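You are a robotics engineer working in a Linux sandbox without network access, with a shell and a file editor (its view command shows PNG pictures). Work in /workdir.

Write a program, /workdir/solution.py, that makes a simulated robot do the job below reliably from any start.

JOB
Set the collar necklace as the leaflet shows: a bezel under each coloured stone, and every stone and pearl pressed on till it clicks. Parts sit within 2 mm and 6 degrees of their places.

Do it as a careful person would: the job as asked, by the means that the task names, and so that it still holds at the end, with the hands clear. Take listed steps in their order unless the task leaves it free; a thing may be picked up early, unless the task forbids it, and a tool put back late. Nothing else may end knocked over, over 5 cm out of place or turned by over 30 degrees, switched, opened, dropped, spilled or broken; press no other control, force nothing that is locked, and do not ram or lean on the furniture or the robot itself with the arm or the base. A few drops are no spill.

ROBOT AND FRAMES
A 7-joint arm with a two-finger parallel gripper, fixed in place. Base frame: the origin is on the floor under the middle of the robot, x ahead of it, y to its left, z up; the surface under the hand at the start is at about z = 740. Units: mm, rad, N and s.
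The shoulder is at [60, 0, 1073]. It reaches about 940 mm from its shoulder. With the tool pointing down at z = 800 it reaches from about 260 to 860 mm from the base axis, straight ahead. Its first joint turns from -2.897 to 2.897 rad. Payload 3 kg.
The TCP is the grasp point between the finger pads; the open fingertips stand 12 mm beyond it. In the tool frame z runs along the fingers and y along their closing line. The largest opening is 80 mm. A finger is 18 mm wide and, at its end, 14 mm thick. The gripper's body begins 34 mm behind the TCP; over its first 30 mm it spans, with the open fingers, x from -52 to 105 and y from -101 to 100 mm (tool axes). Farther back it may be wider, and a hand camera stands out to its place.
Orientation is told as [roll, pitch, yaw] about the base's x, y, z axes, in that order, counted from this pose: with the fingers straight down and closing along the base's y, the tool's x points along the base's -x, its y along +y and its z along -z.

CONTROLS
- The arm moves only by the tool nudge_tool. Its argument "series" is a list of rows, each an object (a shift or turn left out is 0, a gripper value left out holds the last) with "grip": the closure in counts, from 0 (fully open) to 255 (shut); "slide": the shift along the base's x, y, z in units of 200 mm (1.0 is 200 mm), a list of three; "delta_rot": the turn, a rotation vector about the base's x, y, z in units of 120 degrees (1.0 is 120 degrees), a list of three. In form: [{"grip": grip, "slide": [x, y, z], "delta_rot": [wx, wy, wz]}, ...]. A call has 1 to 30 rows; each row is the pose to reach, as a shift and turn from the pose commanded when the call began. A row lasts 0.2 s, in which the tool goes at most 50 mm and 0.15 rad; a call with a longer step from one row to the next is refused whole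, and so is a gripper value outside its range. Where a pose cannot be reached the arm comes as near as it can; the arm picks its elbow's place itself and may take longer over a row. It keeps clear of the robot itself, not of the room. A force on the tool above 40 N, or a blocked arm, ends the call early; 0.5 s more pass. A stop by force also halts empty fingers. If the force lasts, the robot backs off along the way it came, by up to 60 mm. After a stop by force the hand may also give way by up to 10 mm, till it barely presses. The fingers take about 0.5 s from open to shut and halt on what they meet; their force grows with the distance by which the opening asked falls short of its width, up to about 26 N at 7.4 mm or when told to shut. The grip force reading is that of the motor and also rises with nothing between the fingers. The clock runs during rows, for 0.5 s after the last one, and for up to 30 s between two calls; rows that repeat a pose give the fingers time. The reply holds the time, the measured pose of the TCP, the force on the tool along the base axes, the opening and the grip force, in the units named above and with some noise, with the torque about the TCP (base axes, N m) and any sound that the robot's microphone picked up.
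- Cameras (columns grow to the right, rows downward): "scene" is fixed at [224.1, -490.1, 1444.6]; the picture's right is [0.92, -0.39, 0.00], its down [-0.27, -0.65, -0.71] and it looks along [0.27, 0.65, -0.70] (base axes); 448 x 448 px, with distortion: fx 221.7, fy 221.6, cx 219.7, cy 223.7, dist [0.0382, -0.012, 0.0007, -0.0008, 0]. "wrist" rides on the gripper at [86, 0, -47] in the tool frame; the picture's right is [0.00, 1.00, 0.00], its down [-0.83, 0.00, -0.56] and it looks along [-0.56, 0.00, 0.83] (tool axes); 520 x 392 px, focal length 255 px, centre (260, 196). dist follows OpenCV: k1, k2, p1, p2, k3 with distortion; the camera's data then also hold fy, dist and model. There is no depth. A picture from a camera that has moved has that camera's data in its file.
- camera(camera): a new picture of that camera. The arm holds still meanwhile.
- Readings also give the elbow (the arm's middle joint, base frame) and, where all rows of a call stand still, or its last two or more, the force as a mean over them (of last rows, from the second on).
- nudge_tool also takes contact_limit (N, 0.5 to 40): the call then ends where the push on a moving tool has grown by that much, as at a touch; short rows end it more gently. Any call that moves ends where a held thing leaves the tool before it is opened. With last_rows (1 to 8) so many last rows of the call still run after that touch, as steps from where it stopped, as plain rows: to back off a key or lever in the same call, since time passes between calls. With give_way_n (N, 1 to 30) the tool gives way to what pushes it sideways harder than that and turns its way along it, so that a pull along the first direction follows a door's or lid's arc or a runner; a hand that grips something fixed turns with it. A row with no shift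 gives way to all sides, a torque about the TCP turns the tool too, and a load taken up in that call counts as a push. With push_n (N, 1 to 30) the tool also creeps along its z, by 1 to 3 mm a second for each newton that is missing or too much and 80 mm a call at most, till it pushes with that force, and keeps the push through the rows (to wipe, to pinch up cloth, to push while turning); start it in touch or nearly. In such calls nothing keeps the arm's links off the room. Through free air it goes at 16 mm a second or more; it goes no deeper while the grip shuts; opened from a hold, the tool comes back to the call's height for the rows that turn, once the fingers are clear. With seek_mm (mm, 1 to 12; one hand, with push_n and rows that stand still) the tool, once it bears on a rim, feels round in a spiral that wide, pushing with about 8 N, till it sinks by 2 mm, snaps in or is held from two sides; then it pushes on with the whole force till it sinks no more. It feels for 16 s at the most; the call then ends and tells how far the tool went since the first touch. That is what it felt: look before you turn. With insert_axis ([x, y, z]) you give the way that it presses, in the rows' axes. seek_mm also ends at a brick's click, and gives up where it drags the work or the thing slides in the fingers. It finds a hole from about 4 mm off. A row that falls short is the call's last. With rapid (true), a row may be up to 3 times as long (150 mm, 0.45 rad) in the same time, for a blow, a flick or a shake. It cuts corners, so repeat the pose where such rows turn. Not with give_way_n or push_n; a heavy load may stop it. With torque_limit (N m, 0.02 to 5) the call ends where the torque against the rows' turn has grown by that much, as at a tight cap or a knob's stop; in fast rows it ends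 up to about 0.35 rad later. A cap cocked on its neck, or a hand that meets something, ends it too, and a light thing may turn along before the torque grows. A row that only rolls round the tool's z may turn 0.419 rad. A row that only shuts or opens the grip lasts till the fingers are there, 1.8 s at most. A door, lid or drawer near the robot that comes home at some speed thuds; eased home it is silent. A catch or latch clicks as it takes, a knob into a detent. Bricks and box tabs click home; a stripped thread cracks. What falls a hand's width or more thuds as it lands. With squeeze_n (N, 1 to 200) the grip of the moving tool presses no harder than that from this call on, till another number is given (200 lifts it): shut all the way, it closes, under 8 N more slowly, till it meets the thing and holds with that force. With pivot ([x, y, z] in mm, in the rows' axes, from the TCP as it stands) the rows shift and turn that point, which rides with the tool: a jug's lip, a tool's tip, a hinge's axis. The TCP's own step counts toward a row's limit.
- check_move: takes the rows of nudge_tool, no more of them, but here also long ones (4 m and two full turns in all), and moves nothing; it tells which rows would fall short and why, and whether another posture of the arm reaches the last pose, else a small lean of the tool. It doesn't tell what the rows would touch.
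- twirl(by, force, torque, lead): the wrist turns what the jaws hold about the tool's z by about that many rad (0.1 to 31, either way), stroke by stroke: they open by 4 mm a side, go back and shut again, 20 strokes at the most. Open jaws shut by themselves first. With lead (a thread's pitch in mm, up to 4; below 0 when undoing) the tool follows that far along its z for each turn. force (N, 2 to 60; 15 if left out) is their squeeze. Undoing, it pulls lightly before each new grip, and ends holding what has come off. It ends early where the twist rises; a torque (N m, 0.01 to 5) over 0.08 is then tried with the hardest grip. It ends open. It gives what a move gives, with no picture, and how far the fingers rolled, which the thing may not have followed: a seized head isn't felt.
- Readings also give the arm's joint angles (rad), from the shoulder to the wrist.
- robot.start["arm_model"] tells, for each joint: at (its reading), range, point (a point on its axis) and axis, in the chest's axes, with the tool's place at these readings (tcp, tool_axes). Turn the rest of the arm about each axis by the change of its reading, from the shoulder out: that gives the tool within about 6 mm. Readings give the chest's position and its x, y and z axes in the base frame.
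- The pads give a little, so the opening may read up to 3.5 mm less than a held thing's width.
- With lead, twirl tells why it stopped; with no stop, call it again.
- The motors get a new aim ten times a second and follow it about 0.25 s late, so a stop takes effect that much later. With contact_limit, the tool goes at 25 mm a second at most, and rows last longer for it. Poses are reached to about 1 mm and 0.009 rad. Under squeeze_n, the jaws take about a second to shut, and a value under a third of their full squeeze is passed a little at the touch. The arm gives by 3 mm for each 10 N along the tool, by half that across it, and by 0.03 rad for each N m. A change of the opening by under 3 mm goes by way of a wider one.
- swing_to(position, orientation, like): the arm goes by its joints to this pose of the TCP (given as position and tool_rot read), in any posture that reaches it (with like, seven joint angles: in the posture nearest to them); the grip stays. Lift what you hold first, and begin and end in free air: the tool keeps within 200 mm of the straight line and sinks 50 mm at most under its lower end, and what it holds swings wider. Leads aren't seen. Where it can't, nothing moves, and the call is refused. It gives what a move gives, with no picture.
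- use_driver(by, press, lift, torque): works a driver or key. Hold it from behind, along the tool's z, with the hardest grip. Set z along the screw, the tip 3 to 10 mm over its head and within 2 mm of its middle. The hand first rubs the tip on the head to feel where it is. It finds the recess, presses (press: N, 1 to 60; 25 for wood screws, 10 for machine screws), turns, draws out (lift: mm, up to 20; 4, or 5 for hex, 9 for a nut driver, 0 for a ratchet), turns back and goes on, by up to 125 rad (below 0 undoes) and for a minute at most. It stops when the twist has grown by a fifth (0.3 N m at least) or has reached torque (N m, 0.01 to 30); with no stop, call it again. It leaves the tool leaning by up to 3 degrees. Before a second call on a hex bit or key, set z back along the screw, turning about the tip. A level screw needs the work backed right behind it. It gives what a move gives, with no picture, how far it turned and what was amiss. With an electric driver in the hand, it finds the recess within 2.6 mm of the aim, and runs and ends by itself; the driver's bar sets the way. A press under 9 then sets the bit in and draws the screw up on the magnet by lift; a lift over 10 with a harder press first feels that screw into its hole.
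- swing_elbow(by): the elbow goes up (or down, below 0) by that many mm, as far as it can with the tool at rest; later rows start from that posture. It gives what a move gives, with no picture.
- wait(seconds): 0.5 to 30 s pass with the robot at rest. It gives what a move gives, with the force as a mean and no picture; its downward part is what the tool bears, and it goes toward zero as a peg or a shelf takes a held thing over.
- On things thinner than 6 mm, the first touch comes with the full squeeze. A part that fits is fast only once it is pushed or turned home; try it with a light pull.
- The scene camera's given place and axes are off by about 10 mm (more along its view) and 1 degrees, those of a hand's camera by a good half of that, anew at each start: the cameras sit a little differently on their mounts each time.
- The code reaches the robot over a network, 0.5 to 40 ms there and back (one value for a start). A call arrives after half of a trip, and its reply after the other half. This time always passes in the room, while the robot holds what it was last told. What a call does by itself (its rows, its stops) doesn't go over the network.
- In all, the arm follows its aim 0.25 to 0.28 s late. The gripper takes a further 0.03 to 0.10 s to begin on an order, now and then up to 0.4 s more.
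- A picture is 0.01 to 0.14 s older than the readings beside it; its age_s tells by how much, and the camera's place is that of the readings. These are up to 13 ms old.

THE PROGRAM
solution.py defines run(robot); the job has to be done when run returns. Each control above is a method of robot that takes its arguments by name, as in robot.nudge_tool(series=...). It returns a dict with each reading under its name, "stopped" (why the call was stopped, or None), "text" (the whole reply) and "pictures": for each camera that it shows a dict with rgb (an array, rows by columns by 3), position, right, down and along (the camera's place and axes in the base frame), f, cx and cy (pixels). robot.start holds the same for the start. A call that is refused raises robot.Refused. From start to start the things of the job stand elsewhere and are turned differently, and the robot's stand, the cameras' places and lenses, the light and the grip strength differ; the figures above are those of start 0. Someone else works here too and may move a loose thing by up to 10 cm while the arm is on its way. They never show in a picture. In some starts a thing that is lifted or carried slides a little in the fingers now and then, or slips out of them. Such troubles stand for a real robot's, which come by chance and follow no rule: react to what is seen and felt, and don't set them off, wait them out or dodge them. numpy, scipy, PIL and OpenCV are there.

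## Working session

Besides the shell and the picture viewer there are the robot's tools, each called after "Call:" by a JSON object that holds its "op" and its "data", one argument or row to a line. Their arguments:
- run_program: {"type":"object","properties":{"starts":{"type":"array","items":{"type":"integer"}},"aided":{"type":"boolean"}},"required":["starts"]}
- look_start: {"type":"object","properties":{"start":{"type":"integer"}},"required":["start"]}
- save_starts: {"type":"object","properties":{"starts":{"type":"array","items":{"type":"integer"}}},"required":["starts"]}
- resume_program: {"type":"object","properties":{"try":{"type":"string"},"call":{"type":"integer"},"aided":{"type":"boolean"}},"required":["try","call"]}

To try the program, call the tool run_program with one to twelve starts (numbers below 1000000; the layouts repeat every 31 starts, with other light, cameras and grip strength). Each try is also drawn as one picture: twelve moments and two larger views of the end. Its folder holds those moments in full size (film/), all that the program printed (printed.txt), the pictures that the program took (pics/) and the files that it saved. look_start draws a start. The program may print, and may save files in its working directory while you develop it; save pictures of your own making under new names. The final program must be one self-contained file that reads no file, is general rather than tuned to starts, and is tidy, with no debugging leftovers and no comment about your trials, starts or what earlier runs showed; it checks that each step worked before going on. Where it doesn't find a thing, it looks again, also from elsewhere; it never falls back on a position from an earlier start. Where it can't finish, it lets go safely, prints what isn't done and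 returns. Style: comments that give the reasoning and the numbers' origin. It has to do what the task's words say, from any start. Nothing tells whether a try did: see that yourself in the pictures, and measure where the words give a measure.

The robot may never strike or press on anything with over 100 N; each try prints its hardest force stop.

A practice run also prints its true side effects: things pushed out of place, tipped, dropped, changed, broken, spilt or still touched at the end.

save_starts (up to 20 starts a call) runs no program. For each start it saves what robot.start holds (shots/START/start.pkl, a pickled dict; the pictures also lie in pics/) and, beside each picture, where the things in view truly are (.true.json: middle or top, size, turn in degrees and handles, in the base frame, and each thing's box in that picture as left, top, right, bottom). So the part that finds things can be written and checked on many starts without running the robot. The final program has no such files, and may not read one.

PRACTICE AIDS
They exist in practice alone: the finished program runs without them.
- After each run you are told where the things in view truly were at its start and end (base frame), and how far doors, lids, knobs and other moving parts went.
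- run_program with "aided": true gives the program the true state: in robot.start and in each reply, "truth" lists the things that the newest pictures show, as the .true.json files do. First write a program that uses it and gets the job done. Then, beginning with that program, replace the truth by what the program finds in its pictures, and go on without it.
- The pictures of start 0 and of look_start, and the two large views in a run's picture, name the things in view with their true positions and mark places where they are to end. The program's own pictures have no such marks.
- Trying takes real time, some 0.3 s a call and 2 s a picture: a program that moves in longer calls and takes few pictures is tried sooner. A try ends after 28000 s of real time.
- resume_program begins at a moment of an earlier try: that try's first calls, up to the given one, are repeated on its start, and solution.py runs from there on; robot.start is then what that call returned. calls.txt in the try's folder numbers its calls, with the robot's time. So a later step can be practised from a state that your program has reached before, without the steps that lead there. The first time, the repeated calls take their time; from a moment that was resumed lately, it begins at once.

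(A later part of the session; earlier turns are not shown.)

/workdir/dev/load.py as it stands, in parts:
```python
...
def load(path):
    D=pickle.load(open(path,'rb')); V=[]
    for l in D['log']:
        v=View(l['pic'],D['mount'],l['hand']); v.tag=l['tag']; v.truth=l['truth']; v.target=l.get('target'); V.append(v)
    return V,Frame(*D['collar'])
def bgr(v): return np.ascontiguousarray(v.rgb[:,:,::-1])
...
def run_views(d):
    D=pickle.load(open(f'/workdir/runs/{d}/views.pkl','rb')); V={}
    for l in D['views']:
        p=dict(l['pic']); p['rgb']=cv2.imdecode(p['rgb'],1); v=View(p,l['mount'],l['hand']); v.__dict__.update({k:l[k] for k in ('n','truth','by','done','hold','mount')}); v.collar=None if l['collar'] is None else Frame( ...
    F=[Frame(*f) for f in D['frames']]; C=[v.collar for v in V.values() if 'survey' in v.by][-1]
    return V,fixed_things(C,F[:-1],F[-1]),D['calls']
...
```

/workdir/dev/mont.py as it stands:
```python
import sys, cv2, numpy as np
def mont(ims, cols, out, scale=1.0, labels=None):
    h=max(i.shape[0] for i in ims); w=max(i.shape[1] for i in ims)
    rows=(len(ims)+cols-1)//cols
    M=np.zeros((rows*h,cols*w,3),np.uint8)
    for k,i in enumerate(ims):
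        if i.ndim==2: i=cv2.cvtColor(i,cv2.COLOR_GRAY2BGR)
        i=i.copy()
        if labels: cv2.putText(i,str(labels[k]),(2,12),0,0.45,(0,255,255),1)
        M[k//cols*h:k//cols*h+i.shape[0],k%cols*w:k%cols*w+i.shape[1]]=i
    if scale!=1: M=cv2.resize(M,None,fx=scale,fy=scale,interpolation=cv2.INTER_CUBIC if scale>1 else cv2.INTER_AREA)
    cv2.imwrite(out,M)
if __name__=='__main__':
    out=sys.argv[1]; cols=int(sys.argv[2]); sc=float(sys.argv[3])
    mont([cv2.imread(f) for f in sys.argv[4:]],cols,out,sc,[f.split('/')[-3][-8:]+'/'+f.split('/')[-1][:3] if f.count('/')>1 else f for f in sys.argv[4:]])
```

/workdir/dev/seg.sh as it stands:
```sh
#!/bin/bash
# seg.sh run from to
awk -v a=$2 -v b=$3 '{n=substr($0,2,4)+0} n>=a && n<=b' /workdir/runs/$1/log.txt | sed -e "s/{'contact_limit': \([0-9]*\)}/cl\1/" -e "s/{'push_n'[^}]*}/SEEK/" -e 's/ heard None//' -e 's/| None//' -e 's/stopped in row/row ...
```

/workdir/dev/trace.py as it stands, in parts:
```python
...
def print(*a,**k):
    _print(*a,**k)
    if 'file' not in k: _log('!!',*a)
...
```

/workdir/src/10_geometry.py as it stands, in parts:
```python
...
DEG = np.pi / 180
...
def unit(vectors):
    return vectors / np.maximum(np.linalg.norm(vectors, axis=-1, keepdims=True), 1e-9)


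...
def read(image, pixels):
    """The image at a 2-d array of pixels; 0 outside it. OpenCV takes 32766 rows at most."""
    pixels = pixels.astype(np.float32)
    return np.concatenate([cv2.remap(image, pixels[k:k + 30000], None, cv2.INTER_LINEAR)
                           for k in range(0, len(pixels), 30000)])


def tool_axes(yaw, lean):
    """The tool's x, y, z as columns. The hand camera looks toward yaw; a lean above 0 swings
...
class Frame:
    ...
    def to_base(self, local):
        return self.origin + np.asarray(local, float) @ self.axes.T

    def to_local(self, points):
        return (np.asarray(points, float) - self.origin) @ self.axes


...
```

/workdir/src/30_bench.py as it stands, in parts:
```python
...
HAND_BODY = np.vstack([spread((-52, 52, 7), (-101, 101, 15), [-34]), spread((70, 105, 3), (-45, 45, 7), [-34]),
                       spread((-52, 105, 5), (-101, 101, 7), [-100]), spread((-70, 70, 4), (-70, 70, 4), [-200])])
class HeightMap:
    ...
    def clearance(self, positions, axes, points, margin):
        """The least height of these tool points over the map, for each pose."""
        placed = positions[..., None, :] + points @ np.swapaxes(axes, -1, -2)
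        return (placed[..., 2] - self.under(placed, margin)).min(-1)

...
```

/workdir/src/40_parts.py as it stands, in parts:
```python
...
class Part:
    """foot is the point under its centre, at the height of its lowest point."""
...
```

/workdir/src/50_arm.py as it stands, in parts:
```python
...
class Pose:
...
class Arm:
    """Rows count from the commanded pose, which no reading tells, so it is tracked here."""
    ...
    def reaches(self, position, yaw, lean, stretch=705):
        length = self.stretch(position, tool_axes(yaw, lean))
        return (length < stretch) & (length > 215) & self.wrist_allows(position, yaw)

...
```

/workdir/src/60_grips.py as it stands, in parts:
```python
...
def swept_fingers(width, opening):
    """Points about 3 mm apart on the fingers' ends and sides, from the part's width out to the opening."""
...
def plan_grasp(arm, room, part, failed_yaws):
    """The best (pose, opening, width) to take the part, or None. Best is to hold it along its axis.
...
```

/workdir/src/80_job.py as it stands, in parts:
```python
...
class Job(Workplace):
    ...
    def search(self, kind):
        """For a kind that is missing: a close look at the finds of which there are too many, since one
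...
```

```bash
cd /workdir; cat > /tmp/a.py <<'EOF'
exec(open('/workdir/dev/load.py').read())
import collections
def show(d,a,b):
    D=pickle.load(open(f'/workdir/runs/{d}/views.pkl','rb'))
    for c in D['calls']:
        if a<=c['n']<=b:
            mv=c['rows'][-1]-prev
            print(c['n'],'/'.join(c['by']),'r',len(c['rows']),'mv',mv.round(1),'err',(c['pos']-c['aim']).round(1),'cl' if c['o'] else '', 'STOP' if c['stopped'] else '')
        prev=c['aim']
show('011_start0',186,232)
show('011_start1',100,125)
EOF
python3 /tmp/a.py; sed -n 200,212p runs/011_start0/calls.txt | cut -c1-250
```

```text
186 press/trim r 1 mv [1.9 1.2 0. ] err [-0.5  0.3  0.8]  
187 press/trim r 1 mv [-0.5 -0.6  0. ] err [-0.5 -0.2  0.8]  
188 press/trim r 1 mv [-0.1  0.5  0. ] err [-0.4 -0.6  0.7]  
189 set_on/press r 6 mv [  0.    0.  -13.9] err [-0.2  0.3  0. ] cl STOP
190 set_on/let_go r 1 mv [0. 0. 0.] err [-0.2  0.3  0. ]  
191 set_on/let_go r 3 mv [ 0.  0. 48.] err [ 0.6  0.1 -1.3]  
193 see/go r 10 mv [ 126.8 -243.5   18.9] err [ 1.  -0.6  0.8]  
195 hover/go r 4 mv [-43.3 -44.7 -42.7] err [1.6 0.5 0.4]  
197 pick/go r 2 mv [ -0.5   0.2 -26. ] err [ 1.9 -0.9  1.5]  
198 pick/trim r 1 mv [-1.9  0.9  0. ] err [ 0.8 -0.5  1.6]  
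199 pick/trim r 1 mv [ 1.  -0.3  0. ] err [-0.2 -0.4  1.6]  
200 pick/trim r 1 mv [ 1.  -0.1  0. ] err [ 0.1 -0.6  1.1]  
201 attempt/pick r 6 mv [ -0.4   0.2 -23.1] err [-1.  -0.2  0.9] cl 
202 attempt/pick r 2 mv [0. 0. 0.] err [-1.  -0.1  0.8]  
203 set_on/go r 7 mv [-56.3 172.7  57.7] err [-3.  -0.2  2.5]  
205 set_on/press r 5 mv [  3.   -0.6 -22.5] err [-1.5 -0.1  0.4] cl 
206 press/trim r 1 mv [-1.5 -0.1  0. ] err [-1.1 -0.4  0.7]  
207 press/trim r 1 mv [-0.4  0.3  0. ] err [-0.8 -0.8  0.6]  
208 press/trim r 1 mv [-0.4  0.4  0. ] err [-0.2 -0.   0.4]  
209 set_on/press r 4 mv [ 0.   0.  -8.9] err [ 0.1  0.2 -0.1] cl STOP
210 set_on/press r 3 mv [0. 0. 0.] err [0. 0. 0.] cl STOP
211 set_on/let_go r 1 mv [0. 0. 0.] err [ 0.   0.  -0.1]  
212 set_on/let_go r 3 mv [ 0.  0. 48.] err [ 1.2 -0.7 -1.1]  
213 see/go r 13 mv [ 405.7 -161.6   14.3] err [ 0.5 -2.4  1.7]  
215 hover/go r 4 mv [-42.7 -44.3 -42.5] err [-2.1 -2.5  2.4]  
217 pick/go r 2 mv [ -0.2   0.2 -27.1] err [-1.3 -1.2  6.1]  
218 work/recover r 1 mv [ 0.  0. 35.] err [-1.9 -0.2  4.3]  
219 see/go r 17 mv [-346.   520.7   40.4] err [-0.2  0.7 -1.5]  
221 hover/go r 4 mv [-41.3 -44.3 -42.5] err [-0.4  1.4  2.7]  
223 pick/go r 2 mv [ -0.3   0.1 -26.7] err [-1.6  2.2 -0.2]  
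224 pick/trim r 1 mv [ 1.6 -2.2  0. ] err [-1.3  2.1 -0.2]  
225 attempt/pick r 6 mv [ -0.3   0.1 -20.8] err [-0.9  0.5  0.3] cl 
226 attempt/pick r 2 mv [0. 0. 0.] err [-0.9  0.5  0.2]  
227 set_on/go r 10 mv [  59.3 -290.6   51.2] err [-1.3  1.8 -3.1]  
229 set_on/press r 4 mv [  0.9  -2.6 -16.9] err [-0.7  0.3 -0.4] cl 
230 press/trim r 1 mv [-0.7  1.5  0. ] err [-0.7  0.1 -1. ]  
231 set_on/press r 6 mv [  0.    0.  -13.1] err [-0.7 -0.1  0. ] cl STOP
232 set_on/press r 3 mv [0. 0. 0.] err [0. 0. 0.] cl STOP
101 see/go r 8 mv [-16.3 207.5  19. ] err [ 0.9  0.9 -1.5]  
103 hover/go r 5 mv [-62.7   0.1 -42.5] err [ 0.8  0.8 -0.1]  
105 pick/go r 3 mv [  0.1  -0.6 -37.2] err [-0.4  1.4 -0.9]  
106 pick/trim r 1 mv [ 0.4 -1.4  0. ] err [ 0.4  0.3 -0.5]  
107 pick/trim r 1 mv [-0.8  1.1  0. ] err [ 0.1  0.5 -0.4]  
108 attempt/pick r 3 mv [  0.3  -0.2 -10.5] err [ 0.  -0.4 -0.7] cl 
109 attempt/pick r 2 mv [0. 0. 0.] err [ 0.1 -0.3 -0.5]  
110 set_on/go r 12 mv [ 112.5 -383.6   50.3] err [-0.7 -0.9  0.4]  
112 set_on/press r 4 mv [  1.5   0.3 -17.4] err [ 0.1 -0.2  0.1] cl 
113 press/trim r 1 mv [-0.8 -0.7  0. ] err [-0.2 -0.5  0. ]  
114 press/trim r 1 mv [0.3 0.2 0. ] err [-0.3 -0.6 -0.1]  
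115 set_on/press r 6 mv [  0.    0.  -13.5] err [-0.1 -0.9 -0.1] cl STOP
116 set_on/let_go r 1 mv [0. 0. 0.] err [-0.   0.1  0.2]  
117 set_on/let_go r 3 mv [ 0.  0. 48.] err [-0.2  0.5 -0.1]  
119 see/go r 10 mv [ -68.  -191.2   17.5] err [-0.4  0.9  0.2]  
121 hover/go r 4 mv [-59.9  -0.5 -44.7] err [ 1.   0.1 -0. ]  
123 pick/go r 2 mv [  0.2   0.1 -37.3] err [ 0.1 -0.5  0.1]  
124 attempt/pick r 3 mv [ -0.1   0.5 -11. ] err [ 0.3  0.2 -0.5] cl 
125 attempt/pick r 2 mv [0. 0. 0.] err [ 0.3  0.1 -0.5]  
200 296.2 s nudge_tool
201 297.9 s nudge_tool
202 299.1 s nudge_tool
203 301.2 s nudge_tool
204 301.2 s camera
205 302.9 s nudge_tool
206 303.6 s nudge_tool
207 304.4 s nudge_tool
208 305.1 s nudge_tool
209 306.4 s nudge_tool
210 311.0 s nudge_tool
211 312.0 s nudge_tool
212 313.1 s nudge_tool
```

```bash
cd /workdir; dev/seg.sh 011_start4 288 372 210
```

```text
292    call cl4 pos [107.5,-427.1,20.1] F [0.8,-0.7,-0.2] w 27.8 0.0 
293   holds 18.2 off [-0.0,0.0,10.9] axis [0.01,-0.01,-1.0] true=True
294    call {} pos [-46.9,102.5,75.4] F [-0.5,0.1,0.9] w 0.0 29.4 | row 15: the held thing left the tool; the commanded pose is now the measured one
294 !! purple stone for stud 6: the part slipped out of the fingers
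297   inspect [-46.9,102.5,0.0] 260 1 cpu 5.3 []
297 == purple stone 6
299   collar 0.46 [-2. -1.] 0.0
299   collar 0.03 [ 9.1 -4.5] 7.0
303   collar 0.41 [1. 1.] 0.25
303   collar 0.39 [ 0.4 -0. ] 0.0
305 leaflet [152.0,-36.0,0.0] 0.17
323 board [-43.0,-274.8,0.0] 0.11
323 board [-39.0,275.5,0.0] 0.13
323 survey 5 cpu 64
323      pearl [17.5,-298.7,12.7] tilt 1 sc 0.81 TRUE snap pearl d=[0.5,-0.2,0.9] tilt=0 z=[746.0,759.0]
323      pearl [-154.4,404.6,6.7] tilt 1 sc 0.62 TRUE snap pearl d=[0.5,0.5,0.9] tilt=0 z=[740.0,753.0]
323      pearl [-165.6,370.5,6.8] tilt 2 sc 0.61 TRUE snap pearl d=[0.5,0.7,0.7] tilt=0 z=[740.0,753.0]
323      pearl [105.6,405.4,6.5] tilt 0 sc 0.50 TRUE snap pearl d=[0.5,0.2,1.1] tilt=0 z=[740.0,753.0]
323      purple stone [4.6,-76.0,34.2] tilt 11 sc 0.41 TRUE snap stone d=[0.7,0.1,0.4] tilt=9 z=[764.0,784.0]
325   inspect [4.6,-76.0,34.2] 150 1 cpu 2.0 [('purple stone',0.4,3)]
325   grasp ('[6.2,-76.4,43.1] yaw -0 lean -3',8.0)
327   study purple stone [6.0,-75.8,32.9] tilt 3 sc 0.42 TRUE snap stone d=[-0.7,-0.0,1.6] tilt=9 z=[764.0,784.0] 2
327   grasp ('[6.4,-75.8,42.9] yaw -0 lean -2',8.0)
332    call cl4 pos [6.2,-74.8,43.5] F [0.0,-0.4,-0.2] w 28.5 0.1 
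333   holds 18.7 off [-0.2,-0.0,10.5] axis [0.0,-0.03,-1.0] true=True
335   in hand off [-2.8,0.0,10.5] axis [0.14,-0.03,-0.99] true=False sc 0.14 slid -2.6 w 18.7 TRUE snap stone d=[-1.5,0.2,3.4] tilt=7 z=[799.0,819.0]
335   collar 0.4 [0.4 0.2] 0.0
336    call cl4 pos [-49.1,100.5,55.3] F [0.2,0.0,-0.1] w 18.7 37.9 
340    call cl9 pos [-47.4,100.9,46.7] F [2.3,-0.4,0.9] w 18.7 38.0 
341    call SEEK pos [-47.7,100.5,46.7] F [2.0,1.8,1.0] w 18.7 38.0 | row 3: it sank and bears again,or is held from two sides; the commanded pose is now the measured one
341   pressed False off [0.7,-0.3,-1.7] [-47.7,100.5,46.7] yaw 0 lean 1 TRUE snap stone d=[-1.0,-0.6,2.1] tilt=6 z=[769.0,789.0]
343   in hand off [-3.3,0.0,10.5] axis [0.14,-0.03,-0.99] true=False sc 0.15 slid -3.1 w 18.7 TRUE snap stone d=[-1.0,-0.1,3.0] tilt=7 z=[798.0,818.0]
343   collar 0.45 [-0.2 -0.2] 0.0
344    call cl4 pos [-46.9,101.0,56.8] F [0.0,-1.6,0.7] w 18.7 38.3 
346    call cl9 pos [-47.7,101.4,46.3] F [3.6,0.9,0.9] w 18.7 38.0 
347    call SEEK pos [-47.5,100.9,46.6] F [0.7,1.9,0.9] w 18.7 37.9 | row 3: it sank and bears again,or is held from two sides; the commanded pose is now the measured one
347   pressed False off [0.8,0.1,-1.8] [-47.5,100.9,46.6] yaw 1 lean 0 TRUE snap stone d=[-0.8,-0.4,2.1] tilt=7 z=[769.0,789.0]
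347 !! purple stone for stud 6: it doesn't go on
348   set down [-46.4,205.0,25.3] yaw 1 lean -0
350    call cl3 pos [-45.5,205.7,24.5] F [-0.6,-0.3,0.2] w 18.7 37.9 
352 == purple stone 6
354   inspect [-46.2,205.0,14.5] 150 1 cpu 1.1 [('purple stone',0.65,3)]
354   grasp ('[-47.9,204.7,24.9] yaw 0 lean 2',8.0)
356   study purple stone [-47.5,204.9,14.9] tilt 2 sc 0.66 TRUE snap stone d=[-0.8,-0.4,0.7] tilt=0 z=[746.0,763.0] 2
356   grasp ('[-47.9,204.9,24.9] yaw 0 lean 2',8.0)
361    call cl4 pos [-47.5,204.8,24.1] F [-0.6,0.5,0.3] w 28.1 0.2 
362   holds 18.2 off [0.4,0.0,9.3] axis [-0.0,0.02,-1.0] true=True
364   in hand off [0.9,0.0,9.3] axis [0.02,0.02,-1.0] true=True sc 0.15 slid 0.5 w 18.2 TRUE snap stone d=[-0.6,0.2,-0.0] tilt=2 z=[794.0,812.0]
364   collar 0.53 [0. 0.] 0.0
365    call cl4 pos [-48.7,100.5,56.8] F [0.4,0.2,0.2] w 18.2 37.8 
369    call cl9 pos [-48.1,100.8,47.8] F [-0.9,-0.4,0.8] w 18.0 38.3 heard snap | row 6: CONTACT
369   pressed True off [-0.3,-0.1,0.8] [-47.4,101.5,47.7] yaw 0 lean 0 TRUE snap stone d=[-0.8,-0.4,1.1] tilt=1 z=[769.0,787.0]
371 == pearl 7
```

```bash
cd /workdir; dev/seg.sh 011_start14 272 316 210
```

```text
273   inspect [54.5,226.3,14.7] 150 1 cpu 0.9 [('orange stone',0.73,1)]
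273   grasp ('[55.6,226.7,24.7] yaw -30 lean -1',8.0)
275   study orange stone [55.4,226.9,14.5] tilt 0 sc 0.72 TRUE snap stone d=[-0.1,-0.2,0.8] tilt=0 z=[746.0,763.0] 2
275   grasp ('[55.4,226.9,24.5] yaw -30 lean 0',8.0)
278    call cl4 pos [54.7,227.3,24.3] F [-0.6,-0.9,0.9] w 27.5 0.0 
279   holds 18.5 off [-1.1,0.0,9.0] axis [0.0,0.0,-1.0] true=True
281   in hand off [-3.0,0.0,9.0] axis [0.06,0.0,-1.0] true=True sc 0.23 slid -1.9 w 18.5 TRUE snap stone d=[0.2,0.0,1.5] tilt=1 z=[798.0,815.0]
281   collar 0.42 [-0.1  0.4] 0.0
282    call cl4 pos [-85.0,73.7,54.4] F [-0.5,0.6,-1.1] w 18.5 22.8 
286    call cl9 pos [-82.2,75.4,49.6] F [0.0,-0.2,0.3] w 18.5 23.2 | row 5: CONTACT
287    call SEEK pos [-82.8,75.4,46.5] F [-1.1,-1.0,2.2] w 18.5 23.4 | row 3: it sank and bears again,or is held from two sides; the commanded pose is now the measured one
287   pressed False off [0.5,-0.4,-0.1] [-82.8,75.4,46.5] yaw 10 lean 0 TRUE snap stone d=[-0.1,-0.9,1.8] tilt=3 z=[769.0,788.0]
289   in hand off [-2.5,0.0,9.0] axis [0.02,0.0,-1.0] true=True sc 0.21 slid -1.4 w 18.5 TRUE snap stone d=[-0.5,-0.3,1.2] tilt=4 z=[797.0,816.0]
289   collar 0.41 [-0.4 -0.1] 0.0
290    call cl4 pos [-82.1,76.6,53.7] F [-0.2,0.1,0.4] w 18.5 22.5 
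294    call cl9 pos [-82.2,75.9,46.6] F [-0.6,-0.4,2.5] w 18.5 22.9 | row 5: CONTACT
295    call SEEK pos [-82.6,75.9,46.0] F [1.0,0.4,0.0] w 18.5 22.5 | row 3: it sank and bears again,or is held from two sides; the commanded pose is now the measured one
295   pressed False off [0.2,0.1,-0.6] [-82.6,75.9,46.0] yaw 10 lean 0 TRUE snap stone d=[0.1,-0.5,0.8] tilt=3 z=[769.0,787.0]
295 !! orange stone for stud 5: it doesn't go on
296   set down [-77.6,204.5,23.6] yaw 10 lean -0
298    call cl3 pos [-78.0,203.7,23.2] F [0.4,-1.3,1.4] w 18.5 22.4 | row 6: CONTACT
300 == orange stone 5
302   inspect [-76.6,204.7,14.5] 150 1 cpu 1.1 [('orange stone',1.0,0)]
302   grasp ('[-76.6,204.7,24.5] yaw 0 lean 0',8.0)
304   study orange stone [-77.4,204.1,14.7] tilt 1 sc 0.73 TRUE snap stone d=[0.4,-0.1,0.6] tilt=0 z=[746.0,763.0] 2
304   grasp ('[-77.5,204.1,24.7] yaw 0 lean 1',8.0)
308    call cl4 pos [-77.4,202.9,23.7] F [-0.3,0.7,-0.1] w 27.8 0.1 
309   holds 18.4 off [-0.1,0.0,9.4] axis [0.0,0.01,-1.0] true=True
311   in hand off [-0.2,0.0,9.4] axis [0.04,0.01,-1.0] true=True sc 0.2 slid -0.1 w 18.4 TRUE snap stone d=[0.3,-0.0,0.3] tilt=0 z=[796.0,814.0]
311   collar 0.43 [ 0.  -0.3] 0.0
312    call cl4 pos [-81.1,76.1,55.4] F [0.1,-0.2,0.2] w 18.4 23.0 
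315    call cl9 pos [-81.6,76.8,51.1] F [-1.0,-0.6,2.2] w 18.4 23.1 | row 5: CONTACT
316    call SEEK pos [-82.7,76.0,47.5] F [0.3,-0.5,0.5] w 18.4 23.3 heard snap | row 3: it sank and bears again,or is held from two sides; the commanded pose is now the measured one
316   pressed True off [-0.5,-0.8,0.5] [-82.7,76.0,47.5] yaw 10 lean 0 TRUE snap stone d=[-0.1,-0.3,0.8] tilt=0 z=[769.0,787.0]
```

```bash
cd /workdir; dev/seg.sh 011_start12 90 108 230; dev/seg.sh 011_start12 160 172 230; cat dev/plan.py; python3 - <<'EOF'
import pickle
D=pickle.load(open('/workdir/runs/011_start12/views.pkl','rb'))
print(D['frames']); 
seen={}
for l in D['views']:
    for t in l['truth']:
        if not('snap' in t['name'] or 'bezel' in t['name']): seen[t['name']]=t
for t in seen.values(): print({k:t[k] for k in t if k in('name','centre','size','turn','tilt')})
EOF
```

```text
91   is_set True ('gold bezel',5) [-0.2,0.1,0.7] gold bezel [-81.8,76.4,30.2] tilt 3 sc 0.68 TRUE bezel d=[-0.1,-0.2,0.2] tilt=0 z=[766.0,774.0]
91 == silver bezel 0
93   inspect [86.6,-195.3,3.9] 150 1 cpu 1.2 [('silver bezel',1.25,2),('pearl',0.9,2)]
93   grasp ('[86.1,-195.1,14.5] yaw 0 lean 5',8.0)
95 !! silver bezel for stud 0: it is no longer there
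98   inspect [87.0,-195.1,0.0] 260 1 cpu 1.6 [('silver bezel',0.97,3),('silver bezel',0.73,2),('pearl',0.9,2)]
98 == silver bezel 0
100   inspect [102.4,-131.0,4.1] 150 1 cpu 1.9 [('silver bezel',1.18,6),('pearl',0.29,89)]
100   grasp None
102   grasp None
102 !! silver bezel for stud 0: there is no room for the fingers
103 == silver bezel 0
105   inspect [32.1,-322.2,10.0] 150 1 cpu 1.0 [('silver bezel',1.35,0),('red stone',0.53,1)]
105   grasp ('[32.7,-322.4,20.0] yaw 0 lean 0',8.0)
107   study silver bezel [32.6,-322.3,9.7] tilt 1 sc 1.14 TRUE bezel d=[-0.2,0.3,0.6] tilt=0 z=[746.0,753.0] 2
107   grasp ('[32.4,-322.3,20.3] yaw 0 lean 1',8.0)
160   is_set True ('silver bezel',4) [-0.1,0.6,0.4] silver bezel [-103.6,41.4,29.8] tilt 2 sc 1.00 TRUE bezel d=[-1.1,0.7,0.5] tilt=0 z=[766.0,774.0]
160 == silver bezel 6
162   inspect [103.2,-130.2,4.8] 150 1 cpu 1.8 [('silver bezel',1.18,6),('pearl',0.18,89)]
162   grasp None
164   grasp None
164 !! silver bezel for stud 6: there is no room for the fingers
165 == silver bezel 6
167   inspect [103.2,-130.2,4.8] 150 1 cpu 1.0 [('silver bezel',1.18,6)]
167   grasp None
169   grasp ('[32.6,-185.2,21.3] yaw 0 lean 2',8.0)
171   study pearl [33.4,-185.2,12.8] tilt 2 sc 0.93 TRUE snap pearl d=[-0.2,-0.2,0.5] tilt=0 z=[746.0,759.0] 2
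171   grasp ('[33.0,-185.2,21.3] yaw 0 lean 2',8.0)
exec(open('dev/fit1.py').read().split("if __name__")[0])
class R: pass
for s in STARTS:
    V,C=data(s); G=ground_of(s,C); r=R(); r.start=pickle.load(open(f'shots/{s}/start.pkl','rb')); arm=Arm(r); arm.aim=Pose([0,0,0],C.yaw)
    K={'bezel':'gold bezel','large bezel':'large gold bezel','snap stone':'teal stone','large snap stone':'red stone','snap pearl':'pearl'}
    parts=[]
    for t in true_parts(V):
        c=np.array(t['centre']); p=None
        if t['tilt']:
            vs=[v for v in V if v.target and v.target['centre']==t['centre']]
            if vs: p=identify(vs,c,3,G)
        parts.append(p or Part(K[t['name']],np.r_[c[:2],max(740,t['foot_top_z'][0])]))
    t0=time.time(); n=0
    for p in parts:
        arm.aim=Pose([0,0,0],C.yaw)
        room=G.with_parts([q for q in parts if q is not p]); pl=plan_grasp(arm,room,p,[])
        if pl is None: print(s,p.kind,C.to_local(p.centre).round(),round(p.tilt/DEG),'NO PLAN'); continue
        P,op,w=pl; h=Hold(p.kind,(p.centre-P.position)@P.axes,p.axis@P.axes,w)
        if h.is_true and p.tilt<.1 and op-w>7: n+=1; continue
        o=''
        if not h.is_true:
            arm.aim=P; arm.reading=dict(position=P.position); t1=time.time(); d=plan_set_down(arm,room,h)
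            o='NO SPOT' if d is None else f"-> {C.to_local(d[1]).round()} yaw {(d[0].yaw-C.yaw)/DEG:.0f} lean {d[0].lean/DEG:.0f} drop {d[0].position[2]-h.position_for(d[1],d[0].axes)[2]:.1f} {time.time()-t1:.1f}s"
        print(s,p.kind[-6:],C.to_local(p.centre).round()[:2],'tilt',round(p.tilt/DEG),'yaw',round((P.yaw-C.yaw)/DEG),'lean',round(P.lean/DEG),'gap',round((op-w)/2,1),'off',h.offset.round(1)[::2],'need',round(h.upright_lean/DEG),'skew',h.axis[1].round(2),o)
    print(s,'plain',n,round((time.time()-t0)/len(parts),2))
[array([596.75088191, 255.07500089, 739.6895099 ,   0.77667152]), array([218.93689006, 628.55018423, 739.6895099 ,   0.78539816]), array([5.65099108e+02, 5.40610752e+02, 7.39689510e+02, 6.67588439e-01])]
{'name': 'collar necklace', 'centre': [416.0, 436.0, 769.0], 'size': [250.0, 194.0, 11.0], 'tilt': 0}
{'name': 'setting block', 'centre': [417.0, 438.0, 756.0], 'size': [270.0, 222.0, 32.0], 'tilt': 0}
{'name': 'bead board', 'centre': [219.0, 629.0, 743.0], 'size': [210.0, 210.0, 6.0], 'tilt': 0}
{'name': 'leaflet', 'centre': [640.0, 601.0, 873.0], 'size': [420.0, 193.0, 265.0], 'tilt': 0}
{'name': 'club t-shirt', 'centre': [-126.0, 1000.0, 769.0]}
{'name': 'washing basket', 'centre': [-46.0, 1071.0, 770.0], 'size': [235.0, 480.0, 60.0], 'tilt': 0}
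```

```bash
cd /workdir; cat > /tmp/a.py <<'EOF'
exec(open('/workdir/dev/load.py').read())
V,G,calls=run_views('011_start12'); C=G.collar
print([n for n in V if 95<n<170])
v=V[162]; print(C.to_local(v.eye))
class R: pass
r=R(); r.start=pickle.load(open('shots/12/start.pkl','rb')); arm=Arm(r); arm.aim=Pose([0,0,0],C.yaw)
for z in (0.0,):
  for t in (0,6):
    p=Part('silver bezel',C.to_base([103.2,-130.2,z]),unit(np.array([0,np.tan(t*DEG),1])))
    print(p.centre,plan_grasp(arm,G,p,[]))
for yaw in np.arange(-90,181,30):
  for lean in (-20,0,20):
    ax=tool_axes(C.yaw+yaw*DEG,lean*DEG); pos=p.centre-ax[:,2]*10
    f=swept_fingers(27,35)
    print(yaw,lean,G.clearance(pos,ax,f,1).round(1),G.clearance(pos,ax,HAND_BODY,3).round(1),arm.reaches(pos,C.yaw+yaw*DEG,lean*DEG),end=' | ')
  print()
H=G.heights[250:700,450:1050]; im=cv2.applyColorMap(np.clip(H*4,0,255).astype(np.uint8),cv2.COLORMAP_JET)[::-1,::-1]
mont([cv2.resize(bgr(V[162]),None,fx=1.15,fy=1.15),cv2.resize(bgr(V[98]),None,fx=1.15,fy=1.15),np.ascontiguousarray(im)],2,'view/a.png',1,['162','98','map'])
EOF
python3 /tmp/a.py; cat dev/mont.py
```

```text
[98, 100, 102, 105, 107, 115, 123, 125, 127, 133, 141, 143, 145, 152, 160, 162, 164, 167, 169]
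[  51.64454096 -131.64723919  192.54377806]
[607.52045547 444.62841364 743.1395099 ] None
[607.52045547 444.62841364 744.53174469] None
-90 -20 -26.1 -127.5 True | -90 0 -23.1 -107.0 True | -90 20 -24.1 -101.5 True | 
-60 -20 -18.6 -148.3 True | -60 0 -17.9 -117.4 True | -60 20 -16.6 -81.5 True | 
-30 -20 -1.6 -111.9 True | -30 0 -2.4 -70.7 True | -30 20 -0.1 -29.6 True | 
0 -20 -0.1 -75.5 True | 0 0 2.8 -34.3 True | 0 20 -0.1 -15.7 True | 
30 -20 -11.9 -132.7 True | 30 0 -12.7 -96.7 True | 30 20 -9.5 -60.7 True | 
60 -20 -22.3 -148.3 True | 60 0 -23.1 -117.4 True | 60 20 -24.1 -91.9 True | 
90 -20 -24.1 -101.5 True | 90 0 -23.1 -107.0 True | 90 20 -26.1 -127.5 True | 
120 -20 -16.6 -81.5 True | 120 0 -17.9 -117.4 True | 120 20 -18.6 -182.3 True | 
150 -20 -0.1 -53.0 True | 150 0 -2.4 -117.4 True | 150 20 -1.6 -182.3 True | 
180 -20 -0.1 -42.6 True | 180 0 2.8 -112.2 True | 180 20 -0.1 -166.4 True | 
import sys, cv2, numpy as np
def mont(ims, cols, out, scale=1.0, labels=None):
    h=max(i.shape[0] for i in ims); w=max(i.shape[1] for i in ims)
    rows=(len(ims)+cols-1)//cols
    M=np.zeros((rows*h,cols*w,3),np.uint8)
    for k,i in enumerate(ims):
        if i.ndim==2: i=cv2.cvtColor(i,cv2.COLOR_GRAY2BGR)
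        i=i.copy()
        if labels: cv2.putText(i,str(labels[k]),(2,12),0,0.45,(0,255,255),1)
        M[k//cols*h:k//cols*h+i.shape[0],k%cols*w:k%cols*w+i.shape[1]]=i
    if scale!=1: M=cv2.resize(M,None,fx=scale,fy=scale,interpolation=cv2.INTER_CUBIC if scale>1 else cv2.INTER_AREA)
    cv2.imwrite(out,M)
if __name__=='__main__':
    out=sys.argv[1]; cols=int(sys.argv[2]); sc=float(sys.argv[3])
    mont([cv2.imread(f) for f in sys.argv[4:]],cols,out,sc,[f.split('/')[-3][-8:]+'/'+f.split('/')[-1][:3] if f.count('/')>1 else f for f in sys.argv[4:]])
```

View /workdir/view/a.png

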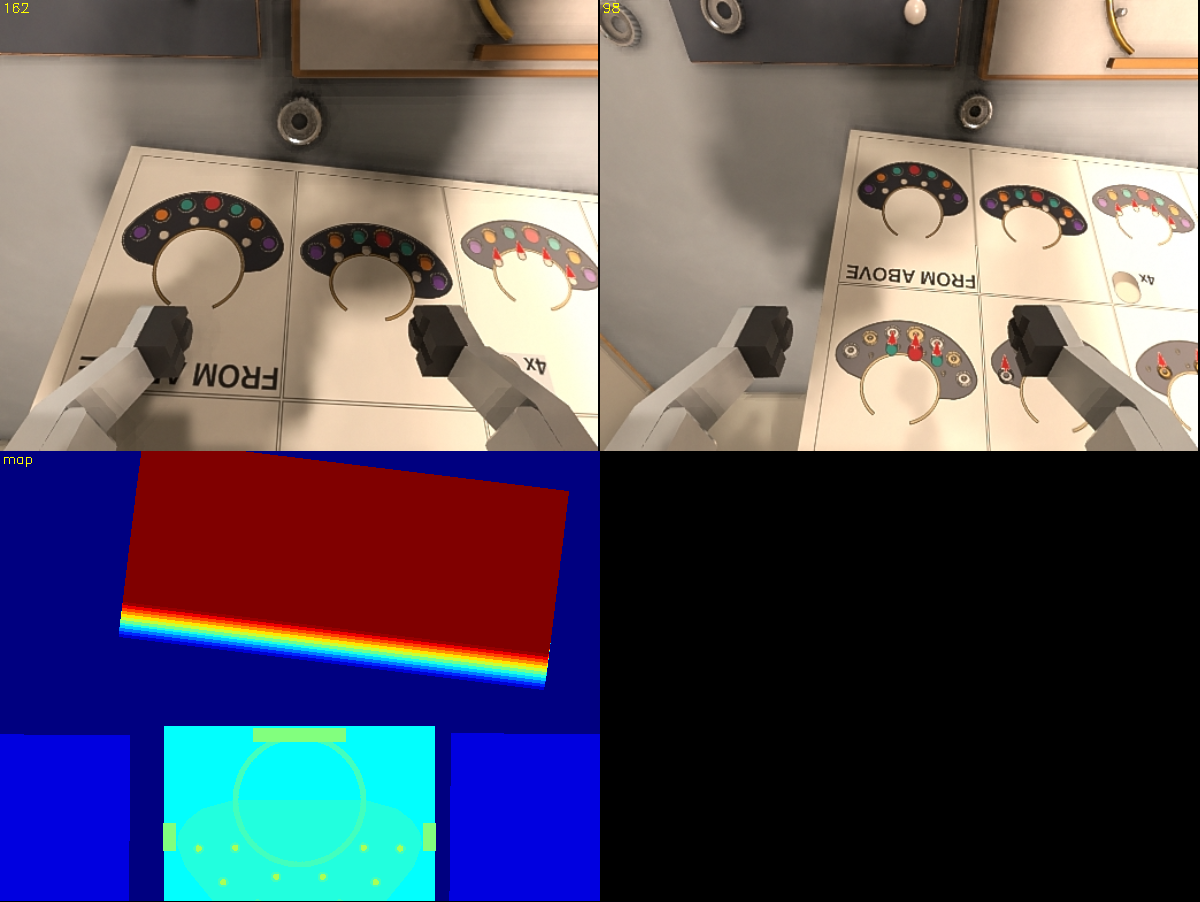

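```bash
cd /workdir; dev/seg.sh 011_start2 290 300 210; dev/seg.sh 011_start15 228 238 200;  dev/seg.sh 011_start15 500 512 200; echo; grep -h 'in hand' runs/011_*/log.txt | python3 -c "
import sys,re
for l in sys.stdin:
    m=re.search(r'sc ([\d.-]+) slid ([\d.-]+) w ([\d.]+) TRUE (.*) d=\[(.*)\] tilt=(\d+)',l)
    if not m: continue
    d=[float(x) for x in m[5].split(',')]
    if max(abs(x) for x in d)<15 and (abs(d[2]-0.5)>1.6 or max(abs(d[0]),abs(d[1]))>1.6 or int(m[6])>4 or abs(float(m[2]))>2.5): print(l[:14],m[4],'sc',m[1],'slid',m[2],'w',m[3],d,'tilt',m[6])
"; python3 -c "import mujoco" 
```

```text
291 == purple stone 6
293   inspect [104.7,-165.1,8.5] 150 1 cpu 1.0 [('purple stone',0.44,4)]
293   grasp ('[103.5,-164.4,19.1] yaw 0 lean 8',8.0)
295   study purple stone [105.0,-164.5,9.2] tilt 4 sc 0.48 TRUE snap stone d=[0.3,0.4,-0.0] tilt=0 z=[740.0,757.0] 2
295   grasp ('[103.6,-164.5,19.1] yaw 0 lean 8',8.0)
297    call cl4 pos [104.1,-165.2,16.8] F [-0.2,0.4,0.8] w 27.8 0.0 
298   holds 18.9 off [0.3,0.0,7.7] axis [-0.09,0.04,-1.0] true=True
298 !! purple stone for stud 6: this grip leaves no room at the stud
299   set down [26.7,-205.0,22.6] yaw 0 lean 5
228   inspect [-36.2,-355.8,15.3] 150 1 cpu 1.0 [('red stone',0.7,2)]
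228   grasp ('[-35.1,-355.4,25.0] yaw 0 lean -2',8.0)
230   study red stone [-35.4,-355.5,15.5] tilt 2 sc 0.56 TRUE large snap stone d=[0.3,-0.1,-1.0] tilt=0 z=[746.0,764.0] 2
230   grasp ('[-35.8,-355.5,25.0] yaw 0 lean 2',8.0)
234    call cl4 pos [-35.9,-356.4,24.4] F [-0.3,0.3,0.3] w 33.3 0.0 
235   holds 24.5 off [-0.1,0.0,8.9] axis [-0.0,0.01,-1.0] true=True
236    OFF AIM 7.0 [-109.4,1.6,81.4] [0.555,0.435,0.318,2.238,-0.281,0.504,0.304]
236 !! red stone for stud 3: the arm doesn't get to the stud
237   set down [-107.3,204.2,24.0] yaw 0 lean 0
500    call cl4 pos [-76.9,24.5,50.6] F [0.5,0.1,0.6] w 13.7 43.1 
502    call cl9 pos [-76.6,22.8,43.3] F [-2.2,-4.0,3.7] w 13.7 42.7 heard snap 
502   pressed True off [-0.3,-1.1,-0.3] [-76.4,23.0,41.1] yaw 0 lean 0 TRUE bezel d=[-31.8,-7.7,-6.0] tilt=0 z=[766.0,774.0]
504 == pearl 10
506   inspect [-90.9,-155.7,7.4] 150 1 cpu 1.5 [('pearl',0.75,96),('silver bezel',0.2,17)]
506   grasp None
508   grasp None
508 !! pearl for stud 10: there is no room for the fingers
509 == pearl 10
511   inspect [-90.6,-156.6,7.7] 150 1 cpu 1.2 [('pearl',0.75,96)]
511   grasp ('[-90.6,-156.6,19.0] yaw -80 lean 0',8.0)

[ 113  180.1]  bezel sc 0.37 slid 4.3 w 25.8 [-0.9, 0.6, -2.6] tilt 1
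[ 384  569.8]  snap pearl sc 0.07 slid -1.6 w 13.8 [-0.0, 0.1, -0.3] tilt 6
[  63  114.0]  bezel sc 0.43 slid -0.3 w 26.5 [-0.1, -0.5, -0.6] tilt 5
[ 278  414.4]  snap stone sc 0.14 slid 0.4 w 18.0 [0.5, -0.7, -1.3] tilt 6
[ 146  227.7]  bezel sc 0.24 slid -2.1 w 27.2 [0.8, -0.2, 0.2] tilt 7
[ 163  254.5]  bezel sc 0.51 slid 3.5 w 25.5 [-0.2, 0.3, -2.7] tilt 1
[  43   89.9]  large bezel sc 0.15 slid 5.8 w 31.0 [0.5, -0.2, -4.7] tilt 0
[ 335  524.1]  snap stone sc 0.14 slid -2.6 w 18.7 [-1.5, 0.2, 3.4] tilt 7
[ 343  536.4]  snap stone sc 0.15 slid -3.1 w 18.7 [-1.0, -0.1, 3.0] tilt 7
[ 423  653.7]  snap pearl sc 0.15 slid -0.3 w 13.8 [-1.1, -0.3, 0.0] tilt 5
[  80  136.6]  bezel sc 0.33 slid 5.5 w 25.7 [-0.6, -1.0, -4.9] tilt 2
[ 114  181.0]  bezel sc 0.01 slid -4.6 w 26.2 [1.1, 0.3, 0.7] tilt 7
[ 289  443.7]  snap stone sc 0.22 slid -3.2 w 18.1 [0.5, -0.0, 0.4] tilt 1
```

```bash
cd /workdir; cat > /tmp/a.py <<'EOF'
import pickle,glob,numpy as np
from collections import defaultdict
np.set_printoptions(suppress=True,precision=2)
S=defaultdict(list)
for f in sorted(glob.glob('/workdir/runs/011_*/views.pkl')):
    c=pickle.load(open(f,'rb'))['calls']
    for p,a,b in zip(c,c[1:],c[2:]):
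        if b['stopped'] or 'push_n' in b['o']: continue
        k='/'.join(b['by'])+('+cl' if b['o'] else '')
        if k.endswith('trim'): k='trim first' if a['by'][-1]!='trim' else 'trim later'
        if k=='attempt/pick' : continue
        S[k].append(np.r_[b['aim']-a['aim'],a['pos']-a['aim'],b['pos']-b['aim'],a['aim']-p['aim']])
for k,v in S.items():
    v=np.array(v)
    if len(v)<60: continue
    o=f'{k:22s} n={len(v)} '
    for name,idx in (('xy',[0,1]),('z',[2])):
        d=v[:,idx].ravel(); e=v[:,[i+3 for i in idx]].ravel(); e2=v[:,[i+6 for i in idx]].ravel()
        A=np.c_[e,d,np.ones_like(e)]; x=np.linalg.lstsq(A,e2,rcond=None)[0]
        o+=f'| {name}: e0 {e.std():.2f} e1 {e2.std():.2f} keep,perd,c {x} res {(e2-A@x).std():.2f} '
    print(o)
EOF
python3 /tmp/a.py
```

```text
stud_view/look_from    n=88 | xy: e0 1.17 e1 0.99 keep,perd,c [ 0.38  0.   -0.07] res 0.89 | z: e0 0.84 e1 0.87 keep,perd,c [ 0.22 -0.    0.17] res 0.85 
see/go                 n=713 | xy: e0 1.47 e1 1.53 keep,perd,c [ 0.43  0.   -0.09] res 1.39 | z: e0 1.34 e1 1.46 keep,perd,c [0.36 0.   0.05] res 1.38 
hover/go               n=287 | xy: e0 1.41 e1 1.32 keep,perd,c [0.45 0.   0.02] res 1.15 | z: e0 1.49 e1 1.29 keep,perd,c [ 0.46 -0.   -0.08] res 1.10 
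pick/go                n=287 | xy: e0 1.29 e1 1.24 keep,perd,c [0.64 0.01 0.08] res 0.92 | z: e0 1.29 e1 1.44 keep,perd,c [0.78 0.01 0.56] res 1.03 
trim first             n=459 | xy: e0 1.09 e1 0.91 keep,perd,c [ 0.69 -0.02 -0.02] res 0.47 | z: e0 1.15 e1 0.91 keep,perd,c [ 0.64  0.   -0.1 ] res 0.52 
attempt/pick+cl        n=282 | xy: e0 0.84 e1 0.71 keep,perd,c [0.43 0.04 0.02] res 0.61 | z: e0 0.85 e1 0.69 keep,perd,c [ 0.29 -0.01 -0.24] res 0.64 
set_on/go              n=221 | xy: e0 0.70 e1 1.44 keep,perd,c [ 0.47  0.   -0.02] res 1.40 | z: e0 0.65 e1 1.42 keep,perd,c [ 0.27 -0.01  0.64] res 1.41 
set_on/press+cl        n=269 | xy: e0 1.30 e1 0.73 keep,perd,c [ 0.27 -0.    0.08] res 0.63 | z: e0 1.24 e1 1.27 keep,perd,c [0.61 0.32 6.11] res 0.81 
trim later             n=606 | xy: e0 0.86 e1 0.78 keep,perd,c [ 0.7   0.11 -0.02] res 0.48 | z: e0 0.84 e1 0.73 keep,perd,c [ 0.68  0.   -0.04] res 0.46 
set_on/let_go          n=424 | xy: e0 0.49 e1 0.90 keep,perd,c [0.7  0.   0.02] res 0.84 | z: e0 1.14 e1 1.17 keep,perd,c [ 0.49 -0.01  0.29] res 0.99 
set_down/go            n=66 | xy: e0 0.77 e1 1.12 keep,perd,c [ 0.47  0.   -0.12] res 1.06 | z: e0 1.03 e1 1.38 keep,perd,c [0.92 0.01 0.12] res 1.05 
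set_down/let_go        n=132 | xy: e0 0.74 e1 1.14 keep,perd,c [ 0.82  0.   -0.05] res 0.97 | z: e0 0.74 e1 1.08 keep,perd,c [ 0.91 -0.   -0.08] res 0.83 
```

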